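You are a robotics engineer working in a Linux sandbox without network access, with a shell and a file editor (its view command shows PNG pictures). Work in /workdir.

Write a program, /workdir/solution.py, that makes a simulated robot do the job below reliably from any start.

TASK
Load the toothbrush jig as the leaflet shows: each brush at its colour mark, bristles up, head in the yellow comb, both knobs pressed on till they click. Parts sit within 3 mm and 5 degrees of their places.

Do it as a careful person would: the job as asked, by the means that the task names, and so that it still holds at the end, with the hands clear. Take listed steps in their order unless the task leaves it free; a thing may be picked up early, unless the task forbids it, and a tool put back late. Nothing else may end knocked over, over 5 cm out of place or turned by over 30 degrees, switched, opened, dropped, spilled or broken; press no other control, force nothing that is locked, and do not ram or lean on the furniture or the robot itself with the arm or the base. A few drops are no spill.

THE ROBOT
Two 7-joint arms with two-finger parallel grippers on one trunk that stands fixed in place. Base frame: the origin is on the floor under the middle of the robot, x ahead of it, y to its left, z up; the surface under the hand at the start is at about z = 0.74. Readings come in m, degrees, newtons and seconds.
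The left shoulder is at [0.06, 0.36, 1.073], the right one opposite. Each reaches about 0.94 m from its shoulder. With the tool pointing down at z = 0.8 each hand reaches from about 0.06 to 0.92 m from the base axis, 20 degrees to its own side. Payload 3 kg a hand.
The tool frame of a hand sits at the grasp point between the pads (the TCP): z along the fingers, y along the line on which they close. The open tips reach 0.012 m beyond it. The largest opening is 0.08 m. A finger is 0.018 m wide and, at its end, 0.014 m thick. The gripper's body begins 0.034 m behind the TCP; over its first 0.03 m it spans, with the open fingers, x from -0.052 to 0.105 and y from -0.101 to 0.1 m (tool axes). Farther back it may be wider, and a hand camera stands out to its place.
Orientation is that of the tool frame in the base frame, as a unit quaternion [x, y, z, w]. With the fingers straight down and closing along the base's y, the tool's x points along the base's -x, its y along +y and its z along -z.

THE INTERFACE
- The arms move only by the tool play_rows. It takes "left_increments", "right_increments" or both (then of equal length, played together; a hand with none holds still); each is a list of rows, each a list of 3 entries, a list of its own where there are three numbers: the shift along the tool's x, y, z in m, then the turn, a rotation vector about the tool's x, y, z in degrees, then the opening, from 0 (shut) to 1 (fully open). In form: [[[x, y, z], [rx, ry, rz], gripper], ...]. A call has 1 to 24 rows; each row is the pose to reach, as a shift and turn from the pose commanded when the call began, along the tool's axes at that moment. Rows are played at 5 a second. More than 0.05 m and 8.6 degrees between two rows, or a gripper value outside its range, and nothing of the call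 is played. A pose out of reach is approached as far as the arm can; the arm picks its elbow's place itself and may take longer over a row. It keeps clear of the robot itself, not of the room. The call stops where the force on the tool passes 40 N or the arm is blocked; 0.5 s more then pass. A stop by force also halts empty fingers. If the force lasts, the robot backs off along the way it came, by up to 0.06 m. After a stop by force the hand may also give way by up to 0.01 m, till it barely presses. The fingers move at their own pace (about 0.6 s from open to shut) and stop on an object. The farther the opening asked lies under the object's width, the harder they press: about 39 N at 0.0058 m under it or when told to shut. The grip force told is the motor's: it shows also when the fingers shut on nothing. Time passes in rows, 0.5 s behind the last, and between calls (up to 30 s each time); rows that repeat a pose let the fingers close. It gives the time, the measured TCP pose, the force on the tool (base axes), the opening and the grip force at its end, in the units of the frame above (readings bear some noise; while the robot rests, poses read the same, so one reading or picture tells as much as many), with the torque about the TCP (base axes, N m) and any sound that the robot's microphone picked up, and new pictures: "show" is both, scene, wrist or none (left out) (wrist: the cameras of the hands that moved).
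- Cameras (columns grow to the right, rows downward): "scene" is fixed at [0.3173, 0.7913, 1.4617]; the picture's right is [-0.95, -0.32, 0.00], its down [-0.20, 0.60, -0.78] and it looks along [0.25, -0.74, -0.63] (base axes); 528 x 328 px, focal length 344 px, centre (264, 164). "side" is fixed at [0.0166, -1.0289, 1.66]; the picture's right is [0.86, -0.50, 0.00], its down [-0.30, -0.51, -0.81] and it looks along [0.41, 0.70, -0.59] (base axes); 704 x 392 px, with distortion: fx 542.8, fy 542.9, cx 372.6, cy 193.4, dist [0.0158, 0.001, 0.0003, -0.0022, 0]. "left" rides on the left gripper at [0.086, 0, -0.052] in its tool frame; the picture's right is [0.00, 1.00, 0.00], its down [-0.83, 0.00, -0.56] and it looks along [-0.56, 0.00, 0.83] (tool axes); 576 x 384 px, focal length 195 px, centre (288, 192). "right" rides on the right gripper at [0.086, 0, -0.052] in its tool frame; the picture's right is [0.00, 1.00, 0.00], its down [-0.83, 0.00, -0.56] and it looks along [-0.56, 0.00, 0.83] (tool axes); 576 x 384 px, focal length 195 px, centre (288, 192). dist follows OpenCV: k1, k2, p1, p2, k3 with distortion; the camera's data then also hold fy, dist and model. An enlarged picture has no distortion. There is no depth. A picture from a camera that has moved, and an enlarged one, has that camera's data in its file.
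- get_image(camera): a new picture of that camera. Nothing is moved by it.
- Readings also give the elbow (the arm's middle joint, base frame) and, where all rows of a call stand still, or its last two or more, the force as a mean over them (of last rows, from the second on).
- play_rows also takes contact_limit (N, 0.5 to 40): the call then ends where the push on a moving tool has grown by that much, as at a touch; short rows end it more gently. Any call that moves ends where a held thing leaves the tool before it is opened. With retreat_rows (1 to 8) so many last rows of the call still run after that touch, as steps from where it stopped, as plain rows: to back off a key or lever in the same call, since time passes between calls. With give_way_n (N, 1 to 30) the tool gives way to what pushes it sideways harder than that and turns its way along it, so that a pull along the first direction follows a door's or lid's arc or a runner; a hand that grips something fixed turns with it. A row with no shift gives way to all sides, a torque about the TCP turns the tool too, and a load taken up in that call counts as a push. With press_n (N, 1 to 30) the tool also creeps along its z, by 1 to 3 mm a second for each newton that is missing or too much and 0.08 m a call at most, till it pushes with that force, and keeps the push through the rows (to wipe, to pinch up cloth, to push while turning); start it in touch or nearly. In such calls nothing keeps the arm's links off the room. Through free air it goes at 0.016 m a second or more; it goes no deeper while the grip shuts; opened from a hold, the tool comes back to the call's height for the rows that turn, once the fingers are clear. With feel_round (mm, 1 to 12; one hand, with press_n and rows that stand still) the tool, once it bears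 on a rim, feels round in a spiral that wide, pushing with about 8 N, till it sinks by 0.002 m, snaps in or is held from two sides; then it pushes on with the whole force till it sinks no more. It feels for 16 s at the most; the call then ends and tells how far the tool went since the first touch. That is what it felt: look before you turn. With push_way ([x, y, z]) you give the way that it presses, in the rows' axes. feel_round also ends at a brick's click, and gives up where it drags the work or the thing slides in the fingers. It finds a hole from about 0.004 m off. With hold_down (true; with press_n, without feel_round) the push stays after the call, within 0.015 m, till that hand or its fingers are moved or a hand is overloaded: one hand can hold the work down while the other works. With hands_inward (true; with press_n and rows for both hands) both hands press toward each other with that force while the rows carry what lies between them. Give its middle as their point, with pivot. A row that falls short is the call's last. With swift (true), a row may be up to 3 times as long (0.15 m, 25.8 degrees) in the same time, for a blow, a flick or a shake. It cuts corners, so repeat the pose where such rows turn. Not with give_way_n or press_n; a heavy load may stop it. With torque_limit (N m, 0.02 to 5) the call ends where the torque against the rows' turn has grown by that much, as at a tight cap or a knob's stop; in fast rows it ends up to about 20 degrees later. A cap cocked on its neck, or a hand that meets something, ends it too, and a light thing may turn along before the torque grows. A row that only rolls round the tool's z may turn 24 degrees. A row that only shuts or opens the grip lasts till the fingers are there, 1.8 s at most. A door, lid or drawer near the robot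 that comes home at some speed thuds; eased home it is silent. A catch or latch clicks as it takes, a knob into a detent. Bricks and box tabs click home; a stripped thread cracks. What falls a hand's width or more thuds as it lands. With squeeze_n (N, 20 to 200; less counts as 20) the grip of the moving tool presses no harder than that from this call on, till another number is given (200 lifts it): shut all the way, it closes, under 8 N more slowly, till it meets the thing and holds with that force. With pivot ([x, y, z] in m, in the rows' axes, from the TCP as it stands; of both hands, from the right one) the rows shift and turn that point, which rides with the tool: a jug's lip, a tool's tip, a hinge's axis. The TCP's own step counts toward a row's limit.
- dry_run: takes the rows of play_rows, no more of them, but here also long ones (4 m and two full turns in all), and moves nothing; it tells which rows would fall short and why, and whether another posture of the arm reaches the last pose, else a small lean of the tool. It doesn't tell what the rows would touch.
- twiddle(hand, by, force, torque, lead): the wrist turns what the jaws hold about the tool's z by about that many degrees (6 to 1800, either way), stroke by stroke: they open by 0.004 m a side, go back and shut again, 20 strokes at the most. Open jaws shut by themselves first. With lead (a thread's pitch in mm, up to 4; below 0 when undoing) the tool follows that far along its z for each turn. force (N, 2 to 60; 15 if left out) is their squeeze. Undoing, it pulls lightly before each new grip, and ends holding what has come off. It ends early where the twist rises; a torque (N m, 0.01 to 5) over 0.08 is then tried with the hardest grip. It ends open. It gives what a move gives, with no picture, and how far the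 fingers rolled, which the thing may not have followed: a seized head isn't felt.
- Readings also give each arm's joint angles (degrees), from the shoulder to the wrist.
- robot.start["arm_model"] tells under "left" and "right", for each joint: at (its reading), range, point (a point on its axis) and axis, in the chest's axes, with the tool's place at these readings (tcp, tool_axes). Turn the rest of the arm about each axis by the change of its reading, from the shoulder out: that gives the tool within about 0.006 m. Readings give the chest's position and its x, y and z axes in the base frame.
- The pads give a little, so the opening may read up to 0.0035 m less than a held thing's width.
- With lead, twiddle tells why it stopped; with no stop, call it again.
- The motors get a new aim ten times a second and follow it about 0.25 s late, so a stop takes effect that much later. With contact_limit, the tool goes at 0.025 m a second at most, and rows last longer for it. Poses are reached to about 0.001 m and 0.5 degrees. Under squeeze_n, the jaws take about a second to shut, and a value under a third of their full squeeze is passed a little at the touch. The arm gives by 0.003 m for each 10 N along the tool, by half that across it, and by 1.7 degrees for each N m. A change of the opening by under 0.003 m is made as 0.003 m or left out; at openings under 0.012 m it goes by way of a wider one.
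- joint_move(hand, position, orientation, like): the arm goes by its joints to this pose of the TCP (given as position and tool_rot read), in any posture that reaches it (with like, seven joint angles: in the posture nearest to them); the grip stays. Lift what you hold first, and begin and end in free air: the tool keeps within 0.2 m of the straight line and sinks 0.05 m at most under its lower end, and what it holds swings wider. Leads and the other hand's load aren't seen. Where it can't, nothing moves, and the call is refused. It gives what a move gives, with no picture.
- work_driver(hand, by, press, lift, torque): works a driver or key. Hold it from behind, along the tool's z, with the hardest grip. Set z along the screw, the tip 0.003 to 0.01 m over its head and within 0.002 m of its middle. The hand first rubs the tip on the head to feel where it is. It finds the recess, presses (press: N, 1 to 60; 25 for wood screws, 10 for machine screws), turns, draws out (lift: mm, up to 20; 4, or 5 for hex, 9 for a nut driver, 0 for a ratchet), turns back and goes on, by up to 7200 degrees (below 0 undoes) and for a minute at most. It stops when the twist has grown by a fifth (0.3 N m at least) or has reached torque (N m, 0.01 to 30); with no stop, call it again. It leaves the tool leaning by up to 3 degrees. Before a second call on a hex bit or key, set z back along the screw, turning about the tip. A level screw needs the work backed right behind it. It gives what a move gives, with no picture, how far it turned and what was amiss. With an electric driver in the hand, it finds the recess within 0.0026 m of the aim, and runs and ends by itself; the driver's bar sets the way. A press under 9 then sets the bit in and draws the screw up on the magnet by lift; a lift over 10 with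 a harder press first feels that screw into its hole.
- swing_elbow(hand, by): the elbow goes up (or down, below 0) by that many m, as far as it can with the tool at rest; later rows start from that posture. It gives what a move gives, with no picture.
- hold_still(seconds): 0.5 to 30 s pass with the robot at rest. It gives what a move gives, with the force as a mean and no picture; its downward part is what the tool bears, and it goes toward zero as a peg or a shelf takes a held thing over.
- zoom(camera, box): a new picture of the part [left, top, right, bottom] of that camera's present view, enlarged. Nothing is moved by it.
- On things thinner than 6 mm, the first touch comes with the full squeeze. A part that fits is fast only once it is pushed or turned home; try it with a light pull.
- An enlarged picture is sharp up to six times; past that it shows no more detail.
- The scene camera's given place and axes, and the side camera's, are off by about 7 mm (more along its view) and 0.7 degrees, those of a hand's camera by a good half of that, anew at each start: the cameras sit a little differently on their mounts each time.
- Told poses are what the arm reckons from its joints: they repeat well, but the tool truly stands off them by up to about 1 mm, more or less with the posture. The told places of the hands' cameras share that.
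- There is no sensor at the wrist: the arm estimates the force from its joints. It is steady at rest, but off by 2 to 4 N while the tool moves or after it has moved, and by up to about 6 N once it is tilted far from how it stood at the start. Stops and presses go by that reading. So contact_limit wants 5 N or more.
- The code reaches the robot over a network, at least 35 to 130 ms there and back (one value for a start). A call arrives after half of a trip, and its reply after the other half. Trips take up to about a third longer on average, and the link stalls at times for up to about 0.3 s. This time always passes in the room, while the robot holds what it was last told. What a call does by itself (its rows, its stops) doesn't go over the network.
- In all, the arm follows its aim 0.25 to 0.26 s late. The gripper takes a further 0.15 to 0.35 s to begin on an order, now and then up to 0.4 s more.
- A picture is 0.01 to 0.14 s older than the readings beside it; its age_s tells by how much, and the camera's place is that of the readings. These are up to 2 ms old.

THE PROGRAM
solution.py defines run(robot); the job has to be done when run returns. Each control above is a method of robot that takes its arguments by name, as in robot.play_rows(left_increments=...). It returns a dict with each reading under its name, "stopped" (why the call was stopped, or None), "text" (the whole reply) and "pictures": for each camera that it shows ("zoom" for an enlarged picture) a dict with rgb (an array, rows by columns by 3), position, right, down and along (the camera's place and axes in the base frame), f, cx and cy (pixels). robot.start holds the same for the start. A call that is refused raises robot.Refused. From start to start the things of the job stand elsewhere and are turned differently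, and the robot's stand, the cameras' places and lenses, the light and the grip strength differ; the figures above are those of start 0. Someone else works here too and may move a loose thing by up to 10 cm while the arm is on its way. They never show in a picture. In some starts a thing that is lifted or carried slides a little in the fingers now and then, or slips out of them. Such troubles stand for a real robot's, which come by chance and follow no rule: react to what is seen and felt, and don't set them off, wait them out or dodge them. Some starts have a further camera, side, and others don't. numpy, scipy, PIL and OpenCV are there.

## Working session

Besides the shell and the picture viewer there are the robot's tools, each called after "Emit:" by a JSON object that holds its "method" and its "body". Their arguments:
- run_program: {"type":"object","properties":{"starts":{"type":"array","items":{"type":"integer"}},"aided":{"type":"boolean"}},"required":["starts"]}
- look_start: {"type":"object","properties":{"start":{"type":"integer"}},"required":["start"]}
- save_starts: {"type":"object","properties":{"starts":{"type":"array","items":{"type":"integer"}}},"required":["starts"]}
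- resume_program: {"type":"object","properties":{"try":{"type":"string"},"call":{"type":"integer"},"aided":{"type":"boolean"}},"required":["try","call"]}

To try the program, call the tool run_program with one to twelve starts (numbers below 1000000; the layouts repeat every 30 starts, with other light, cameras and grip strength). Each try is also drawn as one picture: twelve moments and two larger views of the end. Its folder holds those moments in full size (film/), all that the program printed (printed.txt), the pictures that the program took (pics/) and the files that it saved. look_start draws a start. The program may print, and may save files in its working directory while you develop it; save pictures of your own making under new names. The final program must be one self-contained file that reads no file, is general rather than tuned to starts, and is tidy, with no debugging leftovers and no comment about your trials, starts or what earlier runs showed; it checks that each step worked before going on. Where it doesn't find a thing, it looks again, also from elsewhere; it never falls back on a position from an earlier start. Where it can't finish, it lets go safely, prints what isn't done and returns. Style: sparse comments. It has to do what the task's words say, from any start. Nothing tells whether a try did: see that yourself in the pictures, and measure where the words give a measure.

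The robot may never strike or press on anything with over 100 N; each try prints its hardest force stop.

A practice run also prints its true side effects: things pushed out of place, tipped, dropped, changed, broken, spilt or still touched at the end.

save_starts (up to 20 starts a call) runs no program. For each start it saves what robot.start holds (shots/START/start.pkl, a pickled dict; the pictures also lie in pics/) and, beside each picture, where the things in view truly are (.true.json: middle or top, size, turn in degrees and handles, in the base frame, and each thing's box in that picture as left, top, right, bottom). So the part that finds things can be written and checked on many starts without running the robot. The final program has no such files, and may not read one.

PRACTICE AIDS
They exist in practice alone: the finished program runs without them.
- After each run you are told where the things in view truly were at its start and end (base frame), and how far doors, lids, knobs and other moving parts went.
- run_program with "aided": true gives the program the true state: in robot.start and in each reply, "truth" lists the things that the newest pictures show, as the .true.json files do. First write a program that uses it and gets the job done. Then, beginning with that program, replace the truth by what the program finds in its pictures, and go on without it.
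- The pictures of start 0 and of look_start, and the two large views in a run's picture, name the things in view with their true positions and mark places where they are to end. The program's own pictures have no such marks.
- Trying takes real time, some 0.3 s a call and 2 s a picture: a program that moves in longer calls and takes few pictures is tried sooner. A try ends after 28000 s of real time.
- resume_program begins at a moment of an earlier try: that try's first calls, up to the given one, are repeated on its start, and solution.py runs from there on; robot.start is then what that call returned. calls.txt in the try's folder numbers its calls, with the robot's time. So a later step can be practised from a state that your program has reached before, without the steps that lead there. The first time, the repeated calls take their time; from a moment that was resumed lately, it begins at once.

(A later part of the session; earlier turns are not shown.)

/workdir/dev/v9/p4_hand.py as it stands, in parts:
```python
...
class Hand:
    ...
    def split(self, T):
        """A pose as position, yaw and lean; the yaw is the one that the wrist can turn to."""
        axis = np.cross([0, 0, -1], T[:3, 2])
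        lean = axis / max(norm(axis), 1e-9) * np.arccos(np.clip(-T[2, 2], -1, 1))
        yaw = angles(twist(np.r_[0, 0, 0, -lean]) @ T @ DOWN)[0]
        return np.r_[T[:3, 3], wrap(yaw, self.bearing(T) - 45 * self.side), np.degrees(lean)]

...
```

Emit:
{"method": "run_program", "body": {"starts": [153,154,155,156,157,158,159,160,161,162,163,164]}}

```text
start 153: the program ran to its end; ended at 646 s after 405 calls; force stops 0; side effects: none; picture: runs/062_start153/film.png
truly, at the start (base frame, m): handle comb middle [0.434, 0.065, 0.753], turned 109.0 degrees; neck comb middle [0.815, 0.105, 0.753], turned -92.0 degrees; sample toothbrush middle [0.357, 0.33, 0.749], turned 91.0 degrees; sample toothbrush middle [0.45, -0.22, 0.749], turned 129.0 degrees; sample toothbrush middle [0.678, 0.395, 0.749], turned 96.0 degrees; sample toothbrush middle [0.594, -0.179, 0.749], turned 87.0 degrees; sample toothbrush middle [0.818, 0.405, 0.749], turned 89.0 degrees; sample toothbrush middle [0.725, -0.274, 0.749], turned 89.0 degrees; sample toothbrush middle [0.625, 0.47, 0.749], turned -93.0 degrees; sample toothbrush middle [0.864, -0.209, 0.749], turned -61.0 degrees; sample toothbrush middle [0.66, -0.288, 0.749], turned -104.0 degrees; sample toothbrush middle [0.748, 0.462, 0.749], turned -80.0 degrees; keeper bar middle [0.879, 0.16, 0.745], turned -89.0 degrees; push knob middle [0.428, 0.279, 0.749], turned 134.0 degrees; push knob middle [0.644, -0.108, 0.749], turned 114.0 degrees
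truly, at the end (base frame, m): handle comb middle [0.635, 0.101, 0.763], turned 90.0 degrees; neck comb middle [0.732, 0.101, 0.763], turned -90.0 degrees; sample toothbrush middle [0.684, 0.232, 0.775], turned 0.0 degrees; sample toothbrush middle [0.685, 0.203, 0.775], turned 0.0 degrees; sample toothbrush middle [0.684, 0.174, 0.775], turned 0.0 degrees; sample toothbrush middle [0.683, 0.087, 0.775], turned 0.0 degrees; sample toothbrush middle [0.684, 0.115, 0.775], turned 0.0 degrees; sample toothbrush middle [0.684, 0.058, 0.775], turned 0.0 degrees; sample toothbrush middle [0.683, 0.145, 0.775], turned 0.0 degrees; sample toothbrush middle [0.683, 0.029, 0.775], turned 0.0 degrees; sample toothbrush middle [0.685, -0.029, 0.775], turned 0.0 degrees; sample toothbrush middle [0.683, 0.0, 0.775], turned 0.0 degrees; keeper bar middle [0.689, 0.1, 0.784], turned -90.0 degrees; push knob middle [0.689, 0.266, 0.799], turned 133.0 degrees; push knob middle [0.689, -0.066, 0.799], turned 115.0 degrees
The jig is loaded.

start 154: the program ran to its end; ended at 677 s after 422 calls; force stops 0; side effects: none; picture: runs/062_start154/film.png
truly, at the start (base frame, m): handle comb middle [0.447, 0.136, 0.753], turned -48.0 degrees; neck comb middle [0.836, 0.13, 0.753], turned -89.0 degrees; sample toothbrush middle [0.549, 0.368, 0.749], turned 81.0 degrees; sample toothbrush middle [0.338, -0.142, 0.749], turned 16.0 degrees; sample toothbrush middle [0.693, 0.517, 0.749], turned 88.0 degrees; sample toothbrush middle [0.517, -0.18, 0.749], turned 96.0 degrees; sample toothbrush middle [0.822, 0.446, 0.749], turned -82.0 degrees; sample toothbrush middle [0.743, -0.169, 0.749], turned 90.0 degrees; sample toothbrush middle [0.618, 0.446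, 0.749], turned 97.0 degrees; sample toothbrush middle [0.842, -0.172, 0.749], turned -84.0 degrees; sample toothbrush middle [0.597, -0.183, 0.749], turned -71.0 degrees; sample toothbrush middle [0.752, 0.512, 0.749], turned -87.0 degrees; keeper bar middle [0.885, 0.148, 0.745], turned -86.0 degrees; push knob middle [0.494, 0.335, 0.749], turned 47.0 degrees; push knob middle [0.413, -0.079, 0.749], turned 117.0 degrees
truly, at the end (base frame, m): handle comb middle [0.635, 0.151, 0.763], turned -90.0 degrees; neck comb middle [0.732, 0.151, 0.763], turned -90.0 degrees; sample toothbrush middle [0.683, 0.282, 0.775], turned 0.0 degrees; sample toothbrush middle [0.683, 0.253, 0.775], turned 0.0 degrees; sample toothbrush middle [0.683, 0.224, 0.775], turned 0.0 degrees; sample toothbrush middle [0.684, 0.108, 0.775], turned 0.0 degrees; sample toothbrush middle [0.683, 0.166, 0.775], turned 0.0 degrees; sample toothbrush middle [0.683, 0.137, 0.775], turned 0.0 degrees; sample toothbrush middle [0.684, 0.194, 0.775], turned 0.0 degrees; sample toothbrush middle [0.684, 0.078, 0.775], turned 0.0 degrees; sample toothbrush middle [0.685, 0.021, 0.775], turned 0.0 degrees; sample toothbrush middle [0.684, 0.05, 0.775], turned 0.0 degrees; keeper bar middle [0.688, 0.151, 0.784], turned -90.0 degrees; push knob middle [0.689, 0.316, 0.799], turned 47.0 degrees; push knob middle [0.689, -0.016, 0.799], turned 118.0 degrees
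The jig is loaded.

start 155: the program ran to its end; ended at 752 s after 463 calls; force stops 0; side effects: none; picture: runs/062_start155/film.png
truly, at the start (base frame, m): handle comb middle [0.515, -0.05, 0.753], turned -90.0 degrees; neck comb middle [0.804, -0.014, 0.753], turned -88.0 degrees; sample toothbrush middle [0.401, 0.112, 0.749], turned 96.0 degrees; sample toothbrush middle [0.381, -0.321, 0.749], turned 93.0 degrees; sample toothbrush middle [0.679, 0.322, 0.749], turned 77.0 degrees; sample toothbrush middle [0.519, -0.401, 0.749], turned -50.0 degrees; sample toothbrush middle [0.828, 0.281, 0.749], turned -105.0 degrees; sample toothbrush middle [0.752, -0.379, 0.749], turned 97.0 degrees; sample toothbrush middle [0.523, 0.272, 0.749], turned 57.0 degrees; sample toothbrush middle [0.818, -0.3, 0.749], turned -89.0 degrees; sample toothbrush middle [0.642, -0.338, 0.749], turned -112.0 degrees; sample toothbrush middle [0.747, 0.265, 0.749], turned -95.0 degrees; keeper bar middle [0.881, -0.07, 0.745], turned -85.0 degrees; push knob middle [0.551, 0.016, 0.749], turned 144.0 degrees; push knob middle [0.508, -0.251, 0.749], turned -49.0 degrees
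truly, at the end (base frame, m): handle comb middle [0.635, -0.049, 0.763], turned -90.0 degrees; neck comb middle [0.732, -0.049, 0.763], turned -90.0 degrees; sample toothbrush middle [0.683, 0.082, 0.775], turned 0.0 degrees; sample toothbrush middle [0.685, 0.053, 0.775], turned 0.0 degrees; sample toothbrush middle [0.684, 0.024, 0.775], turned 0.0 degrees; sample toothbrush middle [0.684, -0.092, 0.775], turned 0.0 degrees; sample toothbrush middle [0.683, -0.005, 0.775], turned 0.0 degrees; sample toothbrush middle [0.684, -0.063, 0.775], turned 0.0 degrees; sample toothbrush middle [0.684, -0.034, 0.775], turned 0.0 degrees; sample toothbrush middle [0.683, -0.121, 0.775], turned 0.0 degrees; sample toothbrush middle [0.684, -0.18, 0.775], turned 0.0 degrees; sample toothbrush middle [0.683, -0.15, 0.775], turned 0.0 degrees; keeper bar middle [0.689, -0.05, 0.784], turned -90.0 degrees; push knob middle [0.689, 0.116, 0.799], turned 143.0 degrees; push knob middle [0.689, -0.216, 0.799], turned -50.0 degrees
Looking again: the green brush is not where it was.
The jig is loaded.

start 156: the program ran to its end; ended at 1259 s after 694 calls; force stops 1, the hardest at 40 N; side effects: none; picture: runs/062_start156/film.png
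truly, at the start (base frame, m): handle comb middle [0.507, 0.013, 0.753], turned 87.0 degrees; neck comb middle [0.818, 0.027, 0.753], turned -93.0 degrees; sample toothbrush middle [0.323, 0.335, 0.749], turned -76.0 degrees; sample toothbrush middle [0.422, -0.31, 0.749], turned -127.0 degrees; sample toothbrush middle [0.622, 0.431, 0.749], turned 98.0 degrees; sample toothbrush middle [0.569, -0.256, 0.749], turned -123.0 degrees; sample toothbrush middle [0.812, 0.305, 0.749], turned -100.0 degrees; sample toothbrush middle [0.75, -0.231, 0.749], turned 77.0 degrees; sample toothbrush middle [0.532, 0.356, 0.749], turned -73.0 degrees; sample toothbrush middle [0.869, -0.273, 0.749], turned -107.0 degrees; sample toothbrush middle [0.684, -0.28, 0.749], turned -81.0 degrees; sample toothbrush middle [0.705, 0.465, 0.749], turned 102.0 degrees; keeper bar middle [0.873, 0.055, 0.745], turned -93.0 degrees; push knob middle [0.468, 0.302, 0.749], turned 119.0 degrees; push knob middle [0.397, -0.146, 0.749], turned -69.0 degrees; toothbrush jig leaflet middle [1.014, 0.052, 0.873], turned -88.0 degrees
truly, at the end (base frame, m): handle comb middle [0.635, 0.051, 0.763], turned 90.0 degrees; neck comb middle [0.732, 0.05, 0.763], turned 90.0 degrees; sample toothbrush middle [0.683, 0.181, 0.775], turned -1.0 degrees; sample toothbrush middle [0.683, 0.152, 0.775], turned -1.0 degrees; sample toothbrush middle [0.684, 0.123, 0.775], turned -1.0 degrees; sample toothbrush middle [0.684, 0.007, 0.775], turned -1.0 degrees; sample toothbrush middle [0.683, 0.065, 0.775], turned 0.0 degrees; sample toothbrush middle [0.684, 0.036, 0.775], turned -1.0 degrees; sample toothbrush middle [0.683, 0.094, 0.775], turned -1.0 degrees; sample toothbrush middle [0.683,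 -0.022, 0.775], turned 0.0 degrees; sample toothbrush middle [0.685, -0.08, 0.775], turned -1.0 degrees; sample toothbrush middle [0.684, -0.051, 0.775], turned -1.0 degrees; keeper bar middle [0.689, 0.05, 0.784], turned -90.0 degrees; push knob middle [0.689, 0.216, 0.799], turned 119.0 degrees; push knob middle [0.689, -0.116, 0.799], turned -67.0 degrees
Looking again: the yellow comb slipped out of the fingers.
Looking again: the yellow comb slipped out of the fingers.
Looking again: the orange brush is not where it was.
The jig is loaded.

start 157: the program ran to its end; ended at 1131 s after 636 calls; force stops 0; side effects: none; picture: runs/062_start157/film.png
truly, at the start (base frame, m): handle comb middle [0.447, 0.056, 0.753], turned 97.0 degrees; neck comb middle [0.805, -0.053, 0.753], turned -92.0 degrees; sample toothbrush middle [0.527, 0.211, 0.749], turned -96.0 degrees; sample toothbrush middle [0.503, -0.251, 0.749], turned -10.0 degrees; sample toothbrush middle [0.693, 0.391, 0.749], turned 89.0 degrees; sample toothbrush middle [0.537, -0.412, 0.749], turned 83.0 degrees; sample toothbrush middle [0.857, 0.255, 0.749], turned -54.0 degrees; sample toothbrush middle [0.765, -0.333, 0.749], turned -77.0 degrees; sample toothbrush middle [0.65, 0.34, 0.749], turned 85.0 degrees; sample toothbrush middle [0.835, -0.345, 0.749], turned 86.0 degrees; sample toothbrush middle [0.643, -0.331, 0.749], turned -80.0 degrees; sample toothbrush middle [0.739, 0.261, 0.749], turned -96.0 degrees; keeper bar middle [0.877, -0.05, 0.745], turned -90.0 degrees; push knob middle [0.394, 0.15, 0.749], turned -79.0 degrees; push knob middle [0.413, -0.146, 0.749], turned 89.0 degrees
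truly, at the end (base frame, m): handle comb middle [0.635, -0.05, 0.763], turned 90.0 degrees; neck comb middle [0.732, -0.05, 0.763], turned -90.0 degrees; sample toothbrush middle [0.684, 0.081, 0.775], turned 0.0 degrees; sample toothbrush middle [0.683, 0.052, 0.775], turned 0.0 degrees; sample toothbrush middle [0.684, 0.023, 0.775], turned 0.0 degrees; sample toothbrush middle [0.683, -0.093, 0.775], turned 0.0 degrees; sample toothbrush middle [0.684, -0.035, 0.775], turned 0.0 degrees; sample toothbrush middle [0.683, -0.064, 0.775], turned 0.0 degrees; sample toothbrush middle [0.684, -0.006, 0.775], turned 0.0 degrees; sample toothbrush middle [0.683, -0.122, 0.775], turned 0.0 degrees; sample toothbrush middle [0.684, -0.181, 0.775], turned 0.0 degrees; sample toothbrush middle [0.684, -0.151, 0.775], turned 0.0 degrees; keeper bar middle [0.689, -0.05, 0.784], turned -90.0 degrees; push knob middle [0.689, 0.116, 0.799], turned -79.0 degrees; push knob middle [0.689, -0.216, 0.799], turned 88.0 degrees
Looking again: the white brush is not where it was.
Looking again: the white brush slipped out of the fingers.
The jig is loaded.

start 158: the program ran to its end; ended at 740 s after 431 calls; force stops 0; side effects: none; picture: runs/062_start158/film.png
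truly, at the start (base frame, m): handle comb middle [0.428, 0.045, 0.753], turned 121.0 degrees; neck comb middle [0.815, 0.032, 0.753], turned 85.0 degrees; sample toothbrush middle [0.489, 0.376, 0.749], turned 64.0 degrees; sample toothbrush middle [0.6, -0.218, 0.749], turned 2.0 degrees; sample toothbrush middle [0.66, 0.407, 0.749], turned 97.0 degrees; sample toothbrush middle [0.484, -0.359, 0.749], turned 120.0 degrees; sample toothbrush middle [0.833, 0.371, 0.749], turned -86.0 degrees; sample toothbrush middle [0.736, -0.359, 0.749], turned 107.0 degrees; sample toothbrush middle [0.598, 0.369, 0.749], turned 98.0 degrees; sample toothbrush middle [0.938, -0.301, 0.749], turned -17.0 degrees; sample toothbrush middle [0.613, -0.376, 0.749], turned 121.0 degrees; sample toothbrush middle [0.747, 0.332, 0.749], turned -92.0 degrees; keeper bar middle [0.876, 0.076, 0.745], turned -89.0 degrees; push knob middle [0.552, 0.146, 0.749], turned -61.0 degrees; push knob middle [0.548, -0.069, 0.749], turned 83.0 degrees
truly, at the end (base frame, m): handle comb middle [0.635, 0.051, 0.763], turned 90.0 degrees; neck comb middle [0.732, 0.051, 0.763], turned 90.0 degrees; sample toothbrush middle [0.683, 0.182, 0.775], turned 0.0 degrees; sample toothbrush middle [0.684, 0.152, 0.775], turned 0.0 degrees; sample toothbrush middle [0.684, 0.124, 0.775], turned 0.0 degrees; sample toothbrush middle [0.685, 0.037, 0.775], turned 0.0 degrees; sample toothbrush middle [0.683, 0.095, 0.775], turned 0.0 degrees; sample toothbrush middle [0.684, 0.008, 0.775], turned 0.0 degrees; sample toothbrush middle [0.685, 0.066, 0.775], turned 0.0 degrees; sample toothbrush middle [0.684, -0.021, 0.775], turned 0.0 degrees; sample toothbrush middle [0.683, -0.08, 0.775], turned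 0.0 degrees; sample toothbrush middle [0.684, -0.05, 0.775], turned 0.0 degrees; keeper bar middle [0.69, 0.05, 0.784], turned -90.0 degrees; push knob middle [0.689, 0.216, 0.799], turned -64.0 degrees; push knob middle [0.689, -0.116, 0.799], turned 82.0 degrees
The jig is loaded.

start 159: the program ran to its end; ended at 930 s after 551 calls; force stops 0; side effects: none; picture: runs/062_start159/film.png
truly, at the start (base frame, m): handle comb middle [0.436, 0.019, 0.753], turned 47.0 degrees; neck comb middle [0.811, 0.017, 0.753], turned -91.0 degrees; sample toothbrush middle [0.402, 0.358, 0.749], turned 145.0 degrees; sample toothbrush middle [0.355, -0.272, 0.749], turned -119.0 degrees; sample toothbrush middle [0.659, 0.461, 0.749], turned -82.0 degrees; sample toothbrush middle [0.553, -0.315, 0.749], turned 84.0 degrees; sample toothbrush middle [0.941, 0.334, 0.749], turned 151.0 degrees; sample toothbrush middle [0.732, -0.307, 0.749], turned 85.0 degrees; sample toothbrush middle [0.582, 0.36, 0.749], turned 92.0 degrees; sample toothbrush middle [0.84, -0.311, 0.749], turned -79.0 degrees; sample toothbrush middle [0.688, -0.301, 0.749], turned 87.0 degrees; sample toothbrush middle [0.803, 0.303, 0.749], turned -89.0 degrees; keeper bar middle [0.879, 0.084, 0.745], turned -92.0 degrees; push knob middle [0.513, 0.257, 0.749], turned -173.0 degrees; push knob middle [0.546, -0.149, 0.749], turned -142.0 degrees
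truly, at the end (base frame, m): handle comb middle [0.635, 0.051, 0.763], turned 90.0 degrees; neck comb middle [0.732, 0.051, 0.763], turned -90.0 degrees; sample toothbrush middle [0.683, 0.182, 0.775], turned 0.0 degrees; sample toothbrush middle [0.683, 0.153, 0.775], turned 0.0 degrees; sample toothbrush middle [0.684, 0.124, 0.775], turned 0.0 degrees; sample toothbrush middle [0.684, 0.036, 0.775], turned 0.0 degrees; sample toothbrush middle [0.683, 0.008, 0.775], turned 0.0 degrees; sample toothbrush middle [0.684, 0.066, 0.775], turned 0.0 degrees; sample toothbrush middle [0.684, 0.095, 0.775], turned 0.0 degrees; sample toothbrush middle [0.684, -0.021, 0.775], turned 0.0 degrees; sample toothbrush middle [0.683, -0.079, 0.775], turned 0.0 degrees; sample toothbrush middle [0.683, -0.051, 0.775], turned 0.0 degrees; keeper bar middle [0.69, 0.05, 0.784], turned -90.0 degrees; push knob middle [0.689, 0.216, 0.799], turned -173.0 degrees; push knob middle [0.689, -0.116, 0.799], turned -142.0 degrees
Looking again: the orange brush slipped out of the fingers.
The jig is loaded.

start 160: the program ran to its end; ended at 732 s after 450 calls; force stops 1, the hardest at 40 N; side effects: none; picture: runs/062_start160/film.png
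truly, at the start (base frame, m): handle comb middle [0.539, -0.007, 0.753], turned -84.0 degrees; neck comb middle [0.814, -0.086, 0.753], turned -97.0 degrees; sample toothbrush middle [0.502, 0.304, 0.749], turned -88.0 degrees; sample toothbrush middle [0.484, -0.272, 0.749], turned 124.0 degrees; sample toothbrush middle [0.651, 0.286, 0.749], turned -92.0 degrees; sample toothbrush middle [0.574, -0.499, 0.749], turned 94.0 degrees; sample toothbrush middle [0.847, 0.275, 0.749], turned 52.0 degrees; sample toothbrush middle [0.734, -0.441, 0.749], turned -101.0 degrees; sample toothbrush middle [0.575, 0.296, 0.749], turned 68.0 degrees; sample toothbrush middle [0.8, -0.359, 0.749], turned -89.0 degrees; sample toothbrush middle [0.644, -0.381, 0.749], turned -91.0 degrees; sample toothbrush middle [0.742, 0.307, 0.749], turned 87.0 degrees; keeper bar middle [0.881, -0.081, 0.745], turned -93.0 degrees; push knob middle [0.451, 0.015, 0.749], turned 96.0 degrees; push knob middle [0.577, -0.251, 0.749], turned -50.0 degrees
truly, at the end (base frame, m): handle comb middle [0.635, -0.049, 0.763], turned -90.0 degrees; neck comb middle [0.732, -0.049, 0.763], turned -90.0 degrees; sample toothbrush middle [0.683, 0.081, 0.775], turned 0.0 degrees; sample toothbrush middle [0.684, 0.052, 0.775], turned 0.0 degrees; sample toothbrush middle [0.683, 0.023, 0.775], turned 0.0 degrees; sample toothbrush middle [0.684, -0.092, 0.775], turned 0.0 degrees; sample toothbrush middle [0.684, -0.035, 0.775], turned 0.0 degrees; sample toothbrush middle [0.684, -0.063, 0.775], turned 0.0 degrees; sample toothbrush middle [0.683, -0.006, 0.775], turned 0.0 degrees; sample toothbrush middle [0.684, -0.122, 0.775], turned 0.0 degrees; sample toothbrush middle [0.684, -0.179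, 0.775], turned 0.0 degrees; sample toothbrush middle [0.684, -0.15, 0.775], turned 0.0 degrees; keeper bar middle [0.688, -0.049, 0.784], turned -90.0 degrees; push knob middle [0.689, 0.116, 0.799], turned 98.0 degrees; push knob middle [0.689, -0.216, 0.799], turned -51.0 degrees
Looking again: the brass knob is not where it was.
The jig is loaded.

start 161: the program ran to its end; ended at 899 s after 515 calls; force stops 0; side effects: none; picture: runs/062_start161/film.png
truly, at the start (base frame, m): handle comb middle [0.527, -0.006, 0.753], turned -94.0 degrees; neck comb middle [0.814, -0.004, 0.753], turned -90.0 degrees; sample toothbrush middle [0.311, 0.261, 0.749], turned -87.0 degrees; sample toothbrush middle [0.442, -0.215, 0.749], turned 172.0 degrees; sample toothbrush middle [0.668, 0.37, 0.749], turned 101.0 degrees; sample toothbrush middle [0.578, -0.354, 0.749], turned 109.0 degrees; sample toothbrush middle [0.813, 0.293, 0.749], turned -92.0 degrees; sample toothbrush middle [0.752, -0.311, 0.749], turned 78.0 degrees; sample toothbrush middle [0.412, 0.225, 0.749], turned 110.0 degrees; sample toothbrush middle [0.837, -0.32, 0.749], turned -68.0 degrees; sample toothbrush middle [0.663, -0.295, 0.749], turned -83.0 degrees; sample toothbrush middle [0.735, 0.306, 0.749], turned -79.0 degrees; keeper bar middle [0.88, 0.145, 0.745], turned 94.0 degrees; push knob middle [0.36, 0.083, 0.749], turned 129.0 degrees; push knob middle [0.432, -0.146, 0.749], turned -174.0 degrees
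truly, at the end (base frame, m): handle comb middle [0.635, 0.001, 0.763], turned -90.0 degrees; neck comb middle [0.732, 0.001, 0.763], turned -90.0 degrees; sample toothbrush middle [0.684, 0.132, 0.775], turned 0.0 degrees; sample toothbrush middle [0.685, 0.103, 0.775], turned 0.0 degrees; sample toothbrush middle [0.683, 0.074, 0.775], turned 0.0 degrees; sample toothbrush middle [0.683, -0.013, 0.775], turned 0.0 degrees; sample toothbrush middle [0.684, 0.045, 0.775], turned 0.0 degrees; sample toothbrush middle [0.684, -0.042, 0.775], turned 0.0 degrees; sample toothbrush middle [0.684, 0.016, 0.775], turned 0.0 degrees; sample toothbrush middle [0.684, -0.072, 0.775], turned 0.0 degrees; sample toothbrush middle [0.684, -0.13, 0.775], turned 0.0 degrees; sample toothbrush middle [0.683, -0.101, 0.775], turned 0.0 degrees; keeper bar middle [0.689, 0.0, 0.784], turned 90.0 degrees; push knob middle [0.689, 0.166, 0.799], turned 129.0 degrees; push knob middle [0.689, -0.166, 0.799], turned -173.0 degrees
Looking again: the white brush is not where it was.
The jig is loaded.

start 162: the program ran to its end; ended at 672 s after 422 calls; force stops 0; side effects: none; picture: runs/062_start162/film.png
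truly, at the start (base frame, m): handle comb middle [0.401, 0.083, 0.753], turned 78.0 degrees; neck comb middle [0.811, 0.019, 0.753], turned -90.0 degrees; sample toothbrush middle [0.382, 0.375, 0.749], turned 168.0 degrees; sample toothbrush middle [0.469, -0.178, 0.749], turned 170.0 degrees; sample toothbrush middle [0.666, 0.345, 0.749], turned 85.0 degrees; sample toothbrush middle [0.596, -0.256, 0.749], turned 86.0 degrees; sample toothbrush middle [0.804, 0.392, 0.749], turned -75.0 degrees; sample toothbrush middle [0.753, -0.228, 0.749], turned 87.0 degrees; sample toothbrush middle [0.544, 0.325, 0.749], turned -97.0 degrees; sample toothbrush middle [0.841, -0.326, 0.749], turned 113.0 degrees; sample toothbrush middle [0.674, -0.246, 0.749], turned 107.0 degrees; sample toothbrush middle [0.731, 0.425, 0.749], turned -95.0 degrees; keeper bar middle [0.873, 0.165, 0.745], turned -93.0 degrees; push knob middle [0.501, 0.127, 0.749], turned -67.0 degrees; push knob middle [0.545, -0.06, 0.749], turned 59.0 degrees
truly, at the end (base frame, m): handle comb middle [0.635, 0.051, 0.763], turned 90.0 degrees; neck comb middle [0.732, 0.051, 0.763], turned -90.0 degrees; sample toothbrush middle [0.684, 0.181, 0.775], turned 0.0 degrees; sample toothbrush middle [0.683, 0.153, 0.775], turned 0.0 degrees; sample toothbrush middle [0.683, 0.124, 0.775], turned 0.0 degrees; sample toothbrush middle [0.684, 0.007, 0.775], turned 0.0 degrees; sample toothbrush middle [0.683, 0.095, 0.775], turned 0.0 degrees; sample toothbrush middle [0.683, 0.037, 0.775], turned 0.0 degrees; sample toothbrush middle [0.684, 0.066, 0.775], turned 0.0 degrees; sample toothbrush middle [0.683, -0.021, 0.775], turned 0.0 degrees; sample toothbrush middle [0.683, -0.08, 0.775],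 turned 0.0 degrees; sample toothbrush middle [0.683, -0.05, 0.775], turned 0.0 degrees; keeper bar middle [0.688, 0.05, 0.784], turned -90.0 degrees; push knob middle [0.689, 0.216, 0.799], turned -67.0 degrees; push knob middle [0.689, -0.116, 0.799], turned 60.0 degrees
The jig is loaded.

start 163: the program ran to its end; ended at 785 s after 471 calls; force stops 0; side effects: none; picture: runs/062_start163/film.png
truly, at the start (base frame, m): handle comb middle [0.5, -0.017, 0.753], turned -69.0 degrees; neck comb middle [0.824, -0.02, 0.753], turned -90.0 degrees; sample toothbrush middle [0.497, 0.269, 0.749], turned -129.0 degrees; sample toothbrush middle [0.421, -0.31, 0.749], turned -81.0 degrees; sample toothbrush middle [0.675, 0.374, 0.749], turned 91.0 degrees; sample toothbrush middle [0.539, -0.276, 0.749], turned -78.0 degrees; sample toothbrush middle [0.884, 0.273, 0.749], turned -24.0 degrees; sample toothbrush middle [0.761, -0.278, 0.749], turned 85.0 degrees; sample toothbrush middle [0.598, 0.328, 0.749], turned 81.0 degrees; sample toothbrush middle [0.857, -0.343, 0.749], turned 107.0 degrees; sample toothbrush middle [0.661, -0.297, 0.749], turned -64.0 degrees; sample toothbrush middle [0.753, 0.454, 0.749], turned -118.0 degrees; keeper bar middle [0.871, 0.035, 0.745], turned -91.0 degrees; push knob middle [0.399, 0.082, 0.749], turned 2.0 degrees; push knob middle [0.399, -0.102, 0.749], turned 55.0 degrees
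truly, at the end (base frame, m): handle comb middle [0.635, 0.051, 0.763], turned -90.0 degrees; neck comb middle [0.732, 0.051, 0.763], turned -90.0 degrees; sample toothbrush middle [0.683, 0.182, 0.775], turned 0.0 degrees; sample toothbrush middle [0.683, 0.153, 0.775], turned 0.0 degrees; sample toothbrush middle [0.684, 0.124, 0.775], turned 0.0 degrees; sample toothbrush middle [0.684, 0.037, 0.775], turned 0.0 degrees; sample toothbrush middle [0.683, 0.066, 0.775], turned 0.0 degrees; sample toothbrush middle [0.684, 0.007, 0.775], turned 0.0 degrees; sample toothbrush middle [0.683, 0.095, 0.775], turned 0.0 degrees; sample toothbrush middle [0.685, -0.022, 0.775], turned 0.0 degrees; sample toothbrush middle [0.683, -0.08, 0.775], turned 0.0 degrees; sample toothbrush middle [0.683, -0.05, 0.775], turned 0.0 degrees; keeper bar middle [0.69, 0.05, 0.784], turned -90.0 degrees; push knob middle [0.689, 0.216, 0.799], turned 2.0 degrees; push knob middle [0.689, -0.116, 0.799], turned 56.0 degrees
Looking again: the yellow comb is not where it was.
The jig is loaded.

start 164: the program ran to its end; ended at 993 s after 569 calls; force stops 0; side effects: none; picture: runs/062_start164/film.png
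truly, at the start (base frame, m): handle comb middle [0.448, 0.162, 0.753], turned -74.0 degrees; neck comb middle [0.826, 0.165, 0.753], turned 90.0 degrees; sample toothbrush middle [0.417, 0.461, 0.749], turned -55.0 degrees; sample toothbrush middle [0.403, -0.253, 0.749], turned 138.0 degrees; sample toothbrush middle [0.683, 0.548, 0.749], turned 88.0 degrees; sample toothbrush middle [0.545, -0.207, 0.749], turned 86.0 degrees; sample toothbrush middle [0.866, 0.519, 0.749], turned 142.0 degrees; sample toothbrush middle [0.755, -0.176, 0.749], turned 90.0 degrees; sample toothbrush middle [0.565, 0.459, 0.749], turned -47.0 degrees; sample toothbrush middle [0.845, -0.261, 0.749], turned -86.0 degrees; sample toothbrush middle [0.669, -0.215, 0.749], turned -95.0 degrees; sample toothbrush middle [0.733, 0.434, 0.749], turned -89.0 degrees; keeper bar middle [0.864, 0.182, 0.745], turned -90.0 degrees; push knob middle [0.524, 0.256, 0.749], turned 101.0 degrees; push knob middle [0.506, -0.042, 0.749], turned 89.0 degrees
truly, at the end (base frame, m): handle comb middle [0.635, 0.15, 0.763], turned -90.0 degrees; neck comb middle [0.732, 0.15, 0.763], turned 90.0 degrees; sample toothbrush middle [0.683, 0.281, 0.775], turned 0.0 degrees; sample toothbrush middle [0.684, 0.252, 0.775], turned -1.0 degrees; sample toothbrush middle [0.684, 0.222, 0.775], turned 0.0 degrees; sample toothbrush middle [0.683, 0.107, 0.775], turned -1.0 degrees; sample toothbrush middle [0.685, 0.193, 0.775], turned 0.0 degrees; sample toothbrush middle [0.684, 0.135, 0.775], turned 0.0 degrees; sample toothbrush middle [0.684, 0.165, 0.775], turned -1.0 degrees; sample toothbrush middle [0.684, 0.078, 0.775], turned 0.0 degrees; sample toothbrush middle [0.684, 0.019, 0.775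], turned 0.0 degrees; sample toothbrush middle [0.683, 0.048, 0.775], turned 0.0 degrees; keeper bar middle [0.689, 0.15, 0.784], turned -90.0 degrees; push knob middle [0.689, 0.316, 0.799], turned 101.0 degrees; push knob middle [0.689, -0.016, 0.799], turned 89.0 degrees
Looking again: the blue comb slipped out of the fingers.
The jig is loaded.
```

View /workdir/runs/062_start156/film.png

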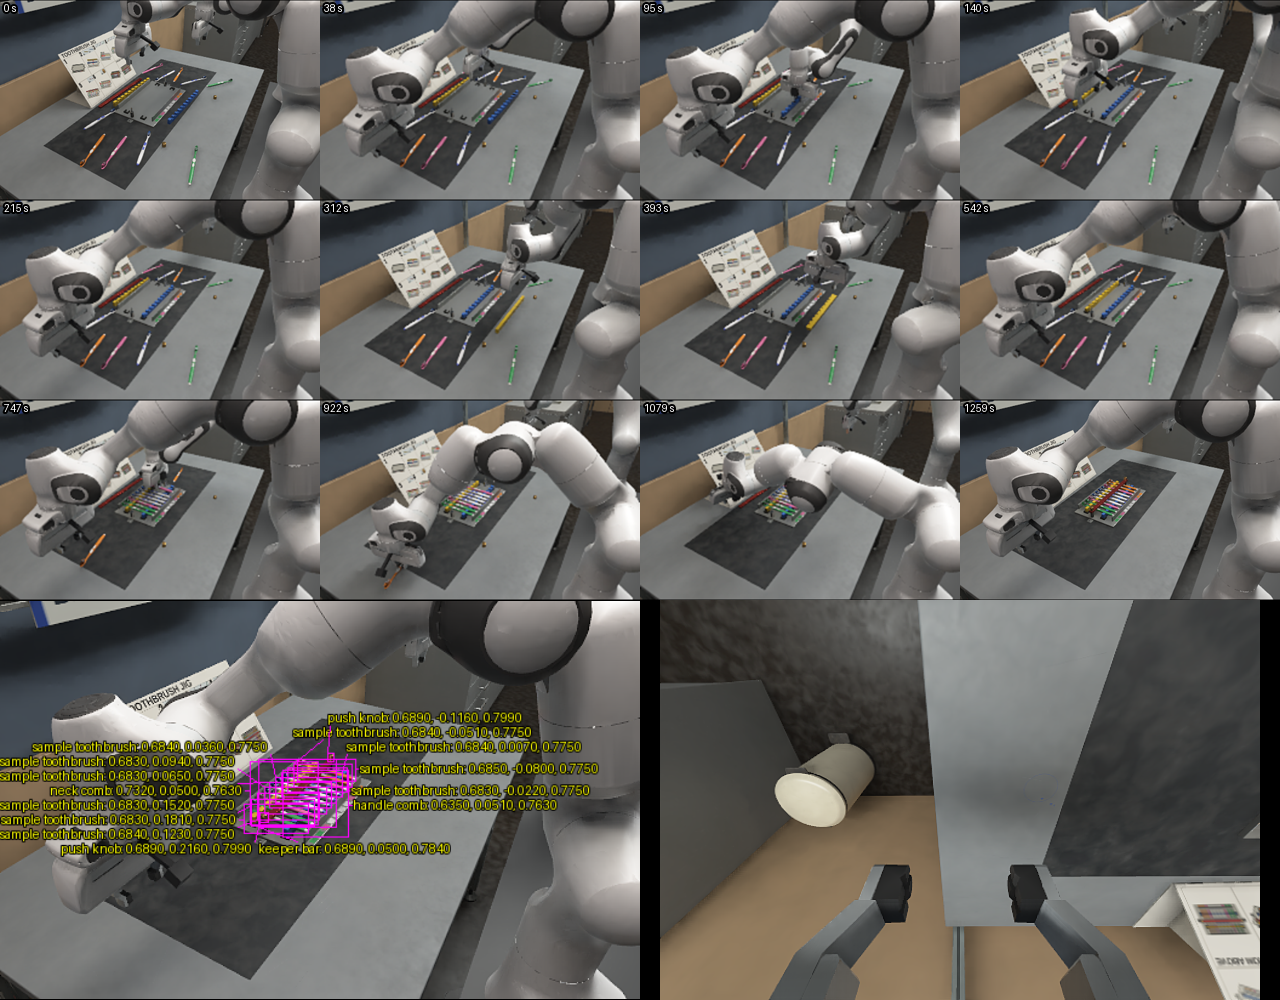

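```bash
cd /workdir/runs; ls 062_start156 062_start156/film; ls 062_start156/pics | tail -8; head -5 062_start156/calls.txt | cut -c1-200; cat 062_start156/printed.txt | cut -c1-300
```

```text
062_start156:
calls.txt
film
film.png
pics
printed.txt
solution.py

062_start156/film:
00_0s.png
01_38s.png
02_95s.png
03_140s.png
04_215s.png
05_312s.png
06_393s.png
07_542s.png
08_747s.png
09_922s.png
10_1079s.png
11_1259s.png
712_left.json
712_left.png
727_zoom.json
727_zoom.png
733_right.json
733_right.png
735_right.json
735_right.png
1 3.2 s play_rows
2 4.8 s play_rows
3 4.8 s get_image
4 7.0 s play_rows
5 7.1 s zoom
Looking again: the yellow comb slipped out of the fingers.
Looking again: the yellow comb slipped out of the fingers.
Looking again: the orange brush is not where it was.
The jig is loaded.
```

```bash
cd /workdir/runs; python3 - <<'E'
import glob, cv2, numpy as np, json
tiles=[]
for s in range(153,165):
    fs=sorted([f for f in glob.glob(f'062_start{s}/pics/*.png') if 'zoom' not in f], key=lambda f:int(f.split('/')[-1].split('_')[0]))
    im=cv2.imread(fs[-2]); cv2.putText(im,str(s),(5,20),0,0.7,(0,255,255),2); tiles.append(im)
cv2.imwrite('/workdir/dev/m_end1.png',np.vstack([np.hstack(tiles[i:i+3]) for i in range(0,12,3)]))
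E
```

```text
(no output)
```

View /workdir/dev/m_end1.png

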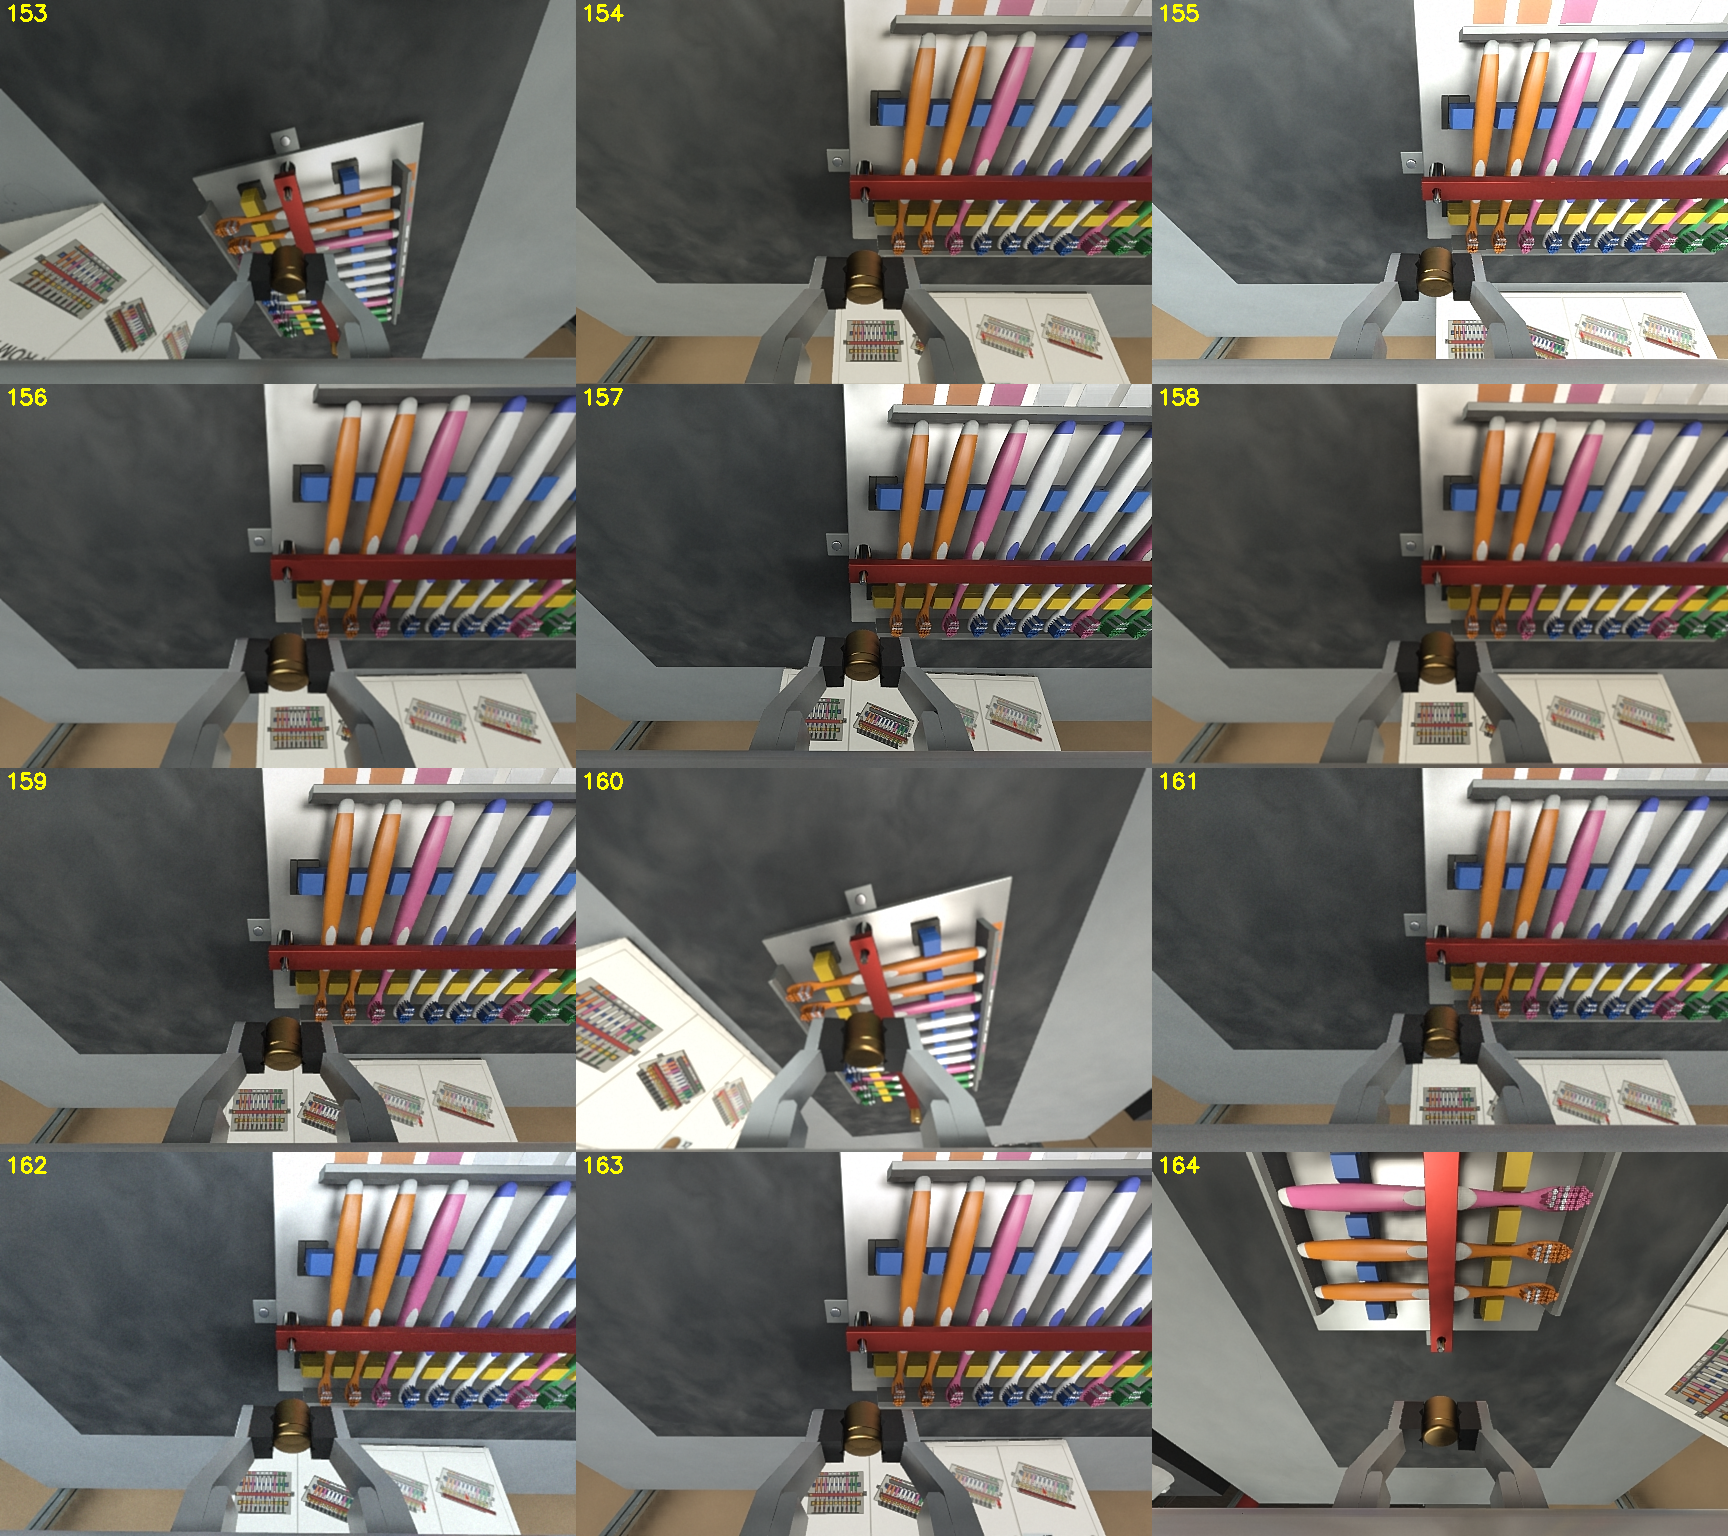

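```bash
cd /workdir/runs; for s in 156 160; do grep -v "play_rows$\|get_image$\|zoom$" 062_start$s/calls.txt | cut -c1-160 | awk '{$1="";$2="";print}' | sed 's/[0-9.]\+/N/g' | sort | uniq -c | head; done; cmp /workdir/solution.py /workdir/dev/clean_v9.py && echo same
```

```text
     13   s joint_move
      5   s joint_move
same
```

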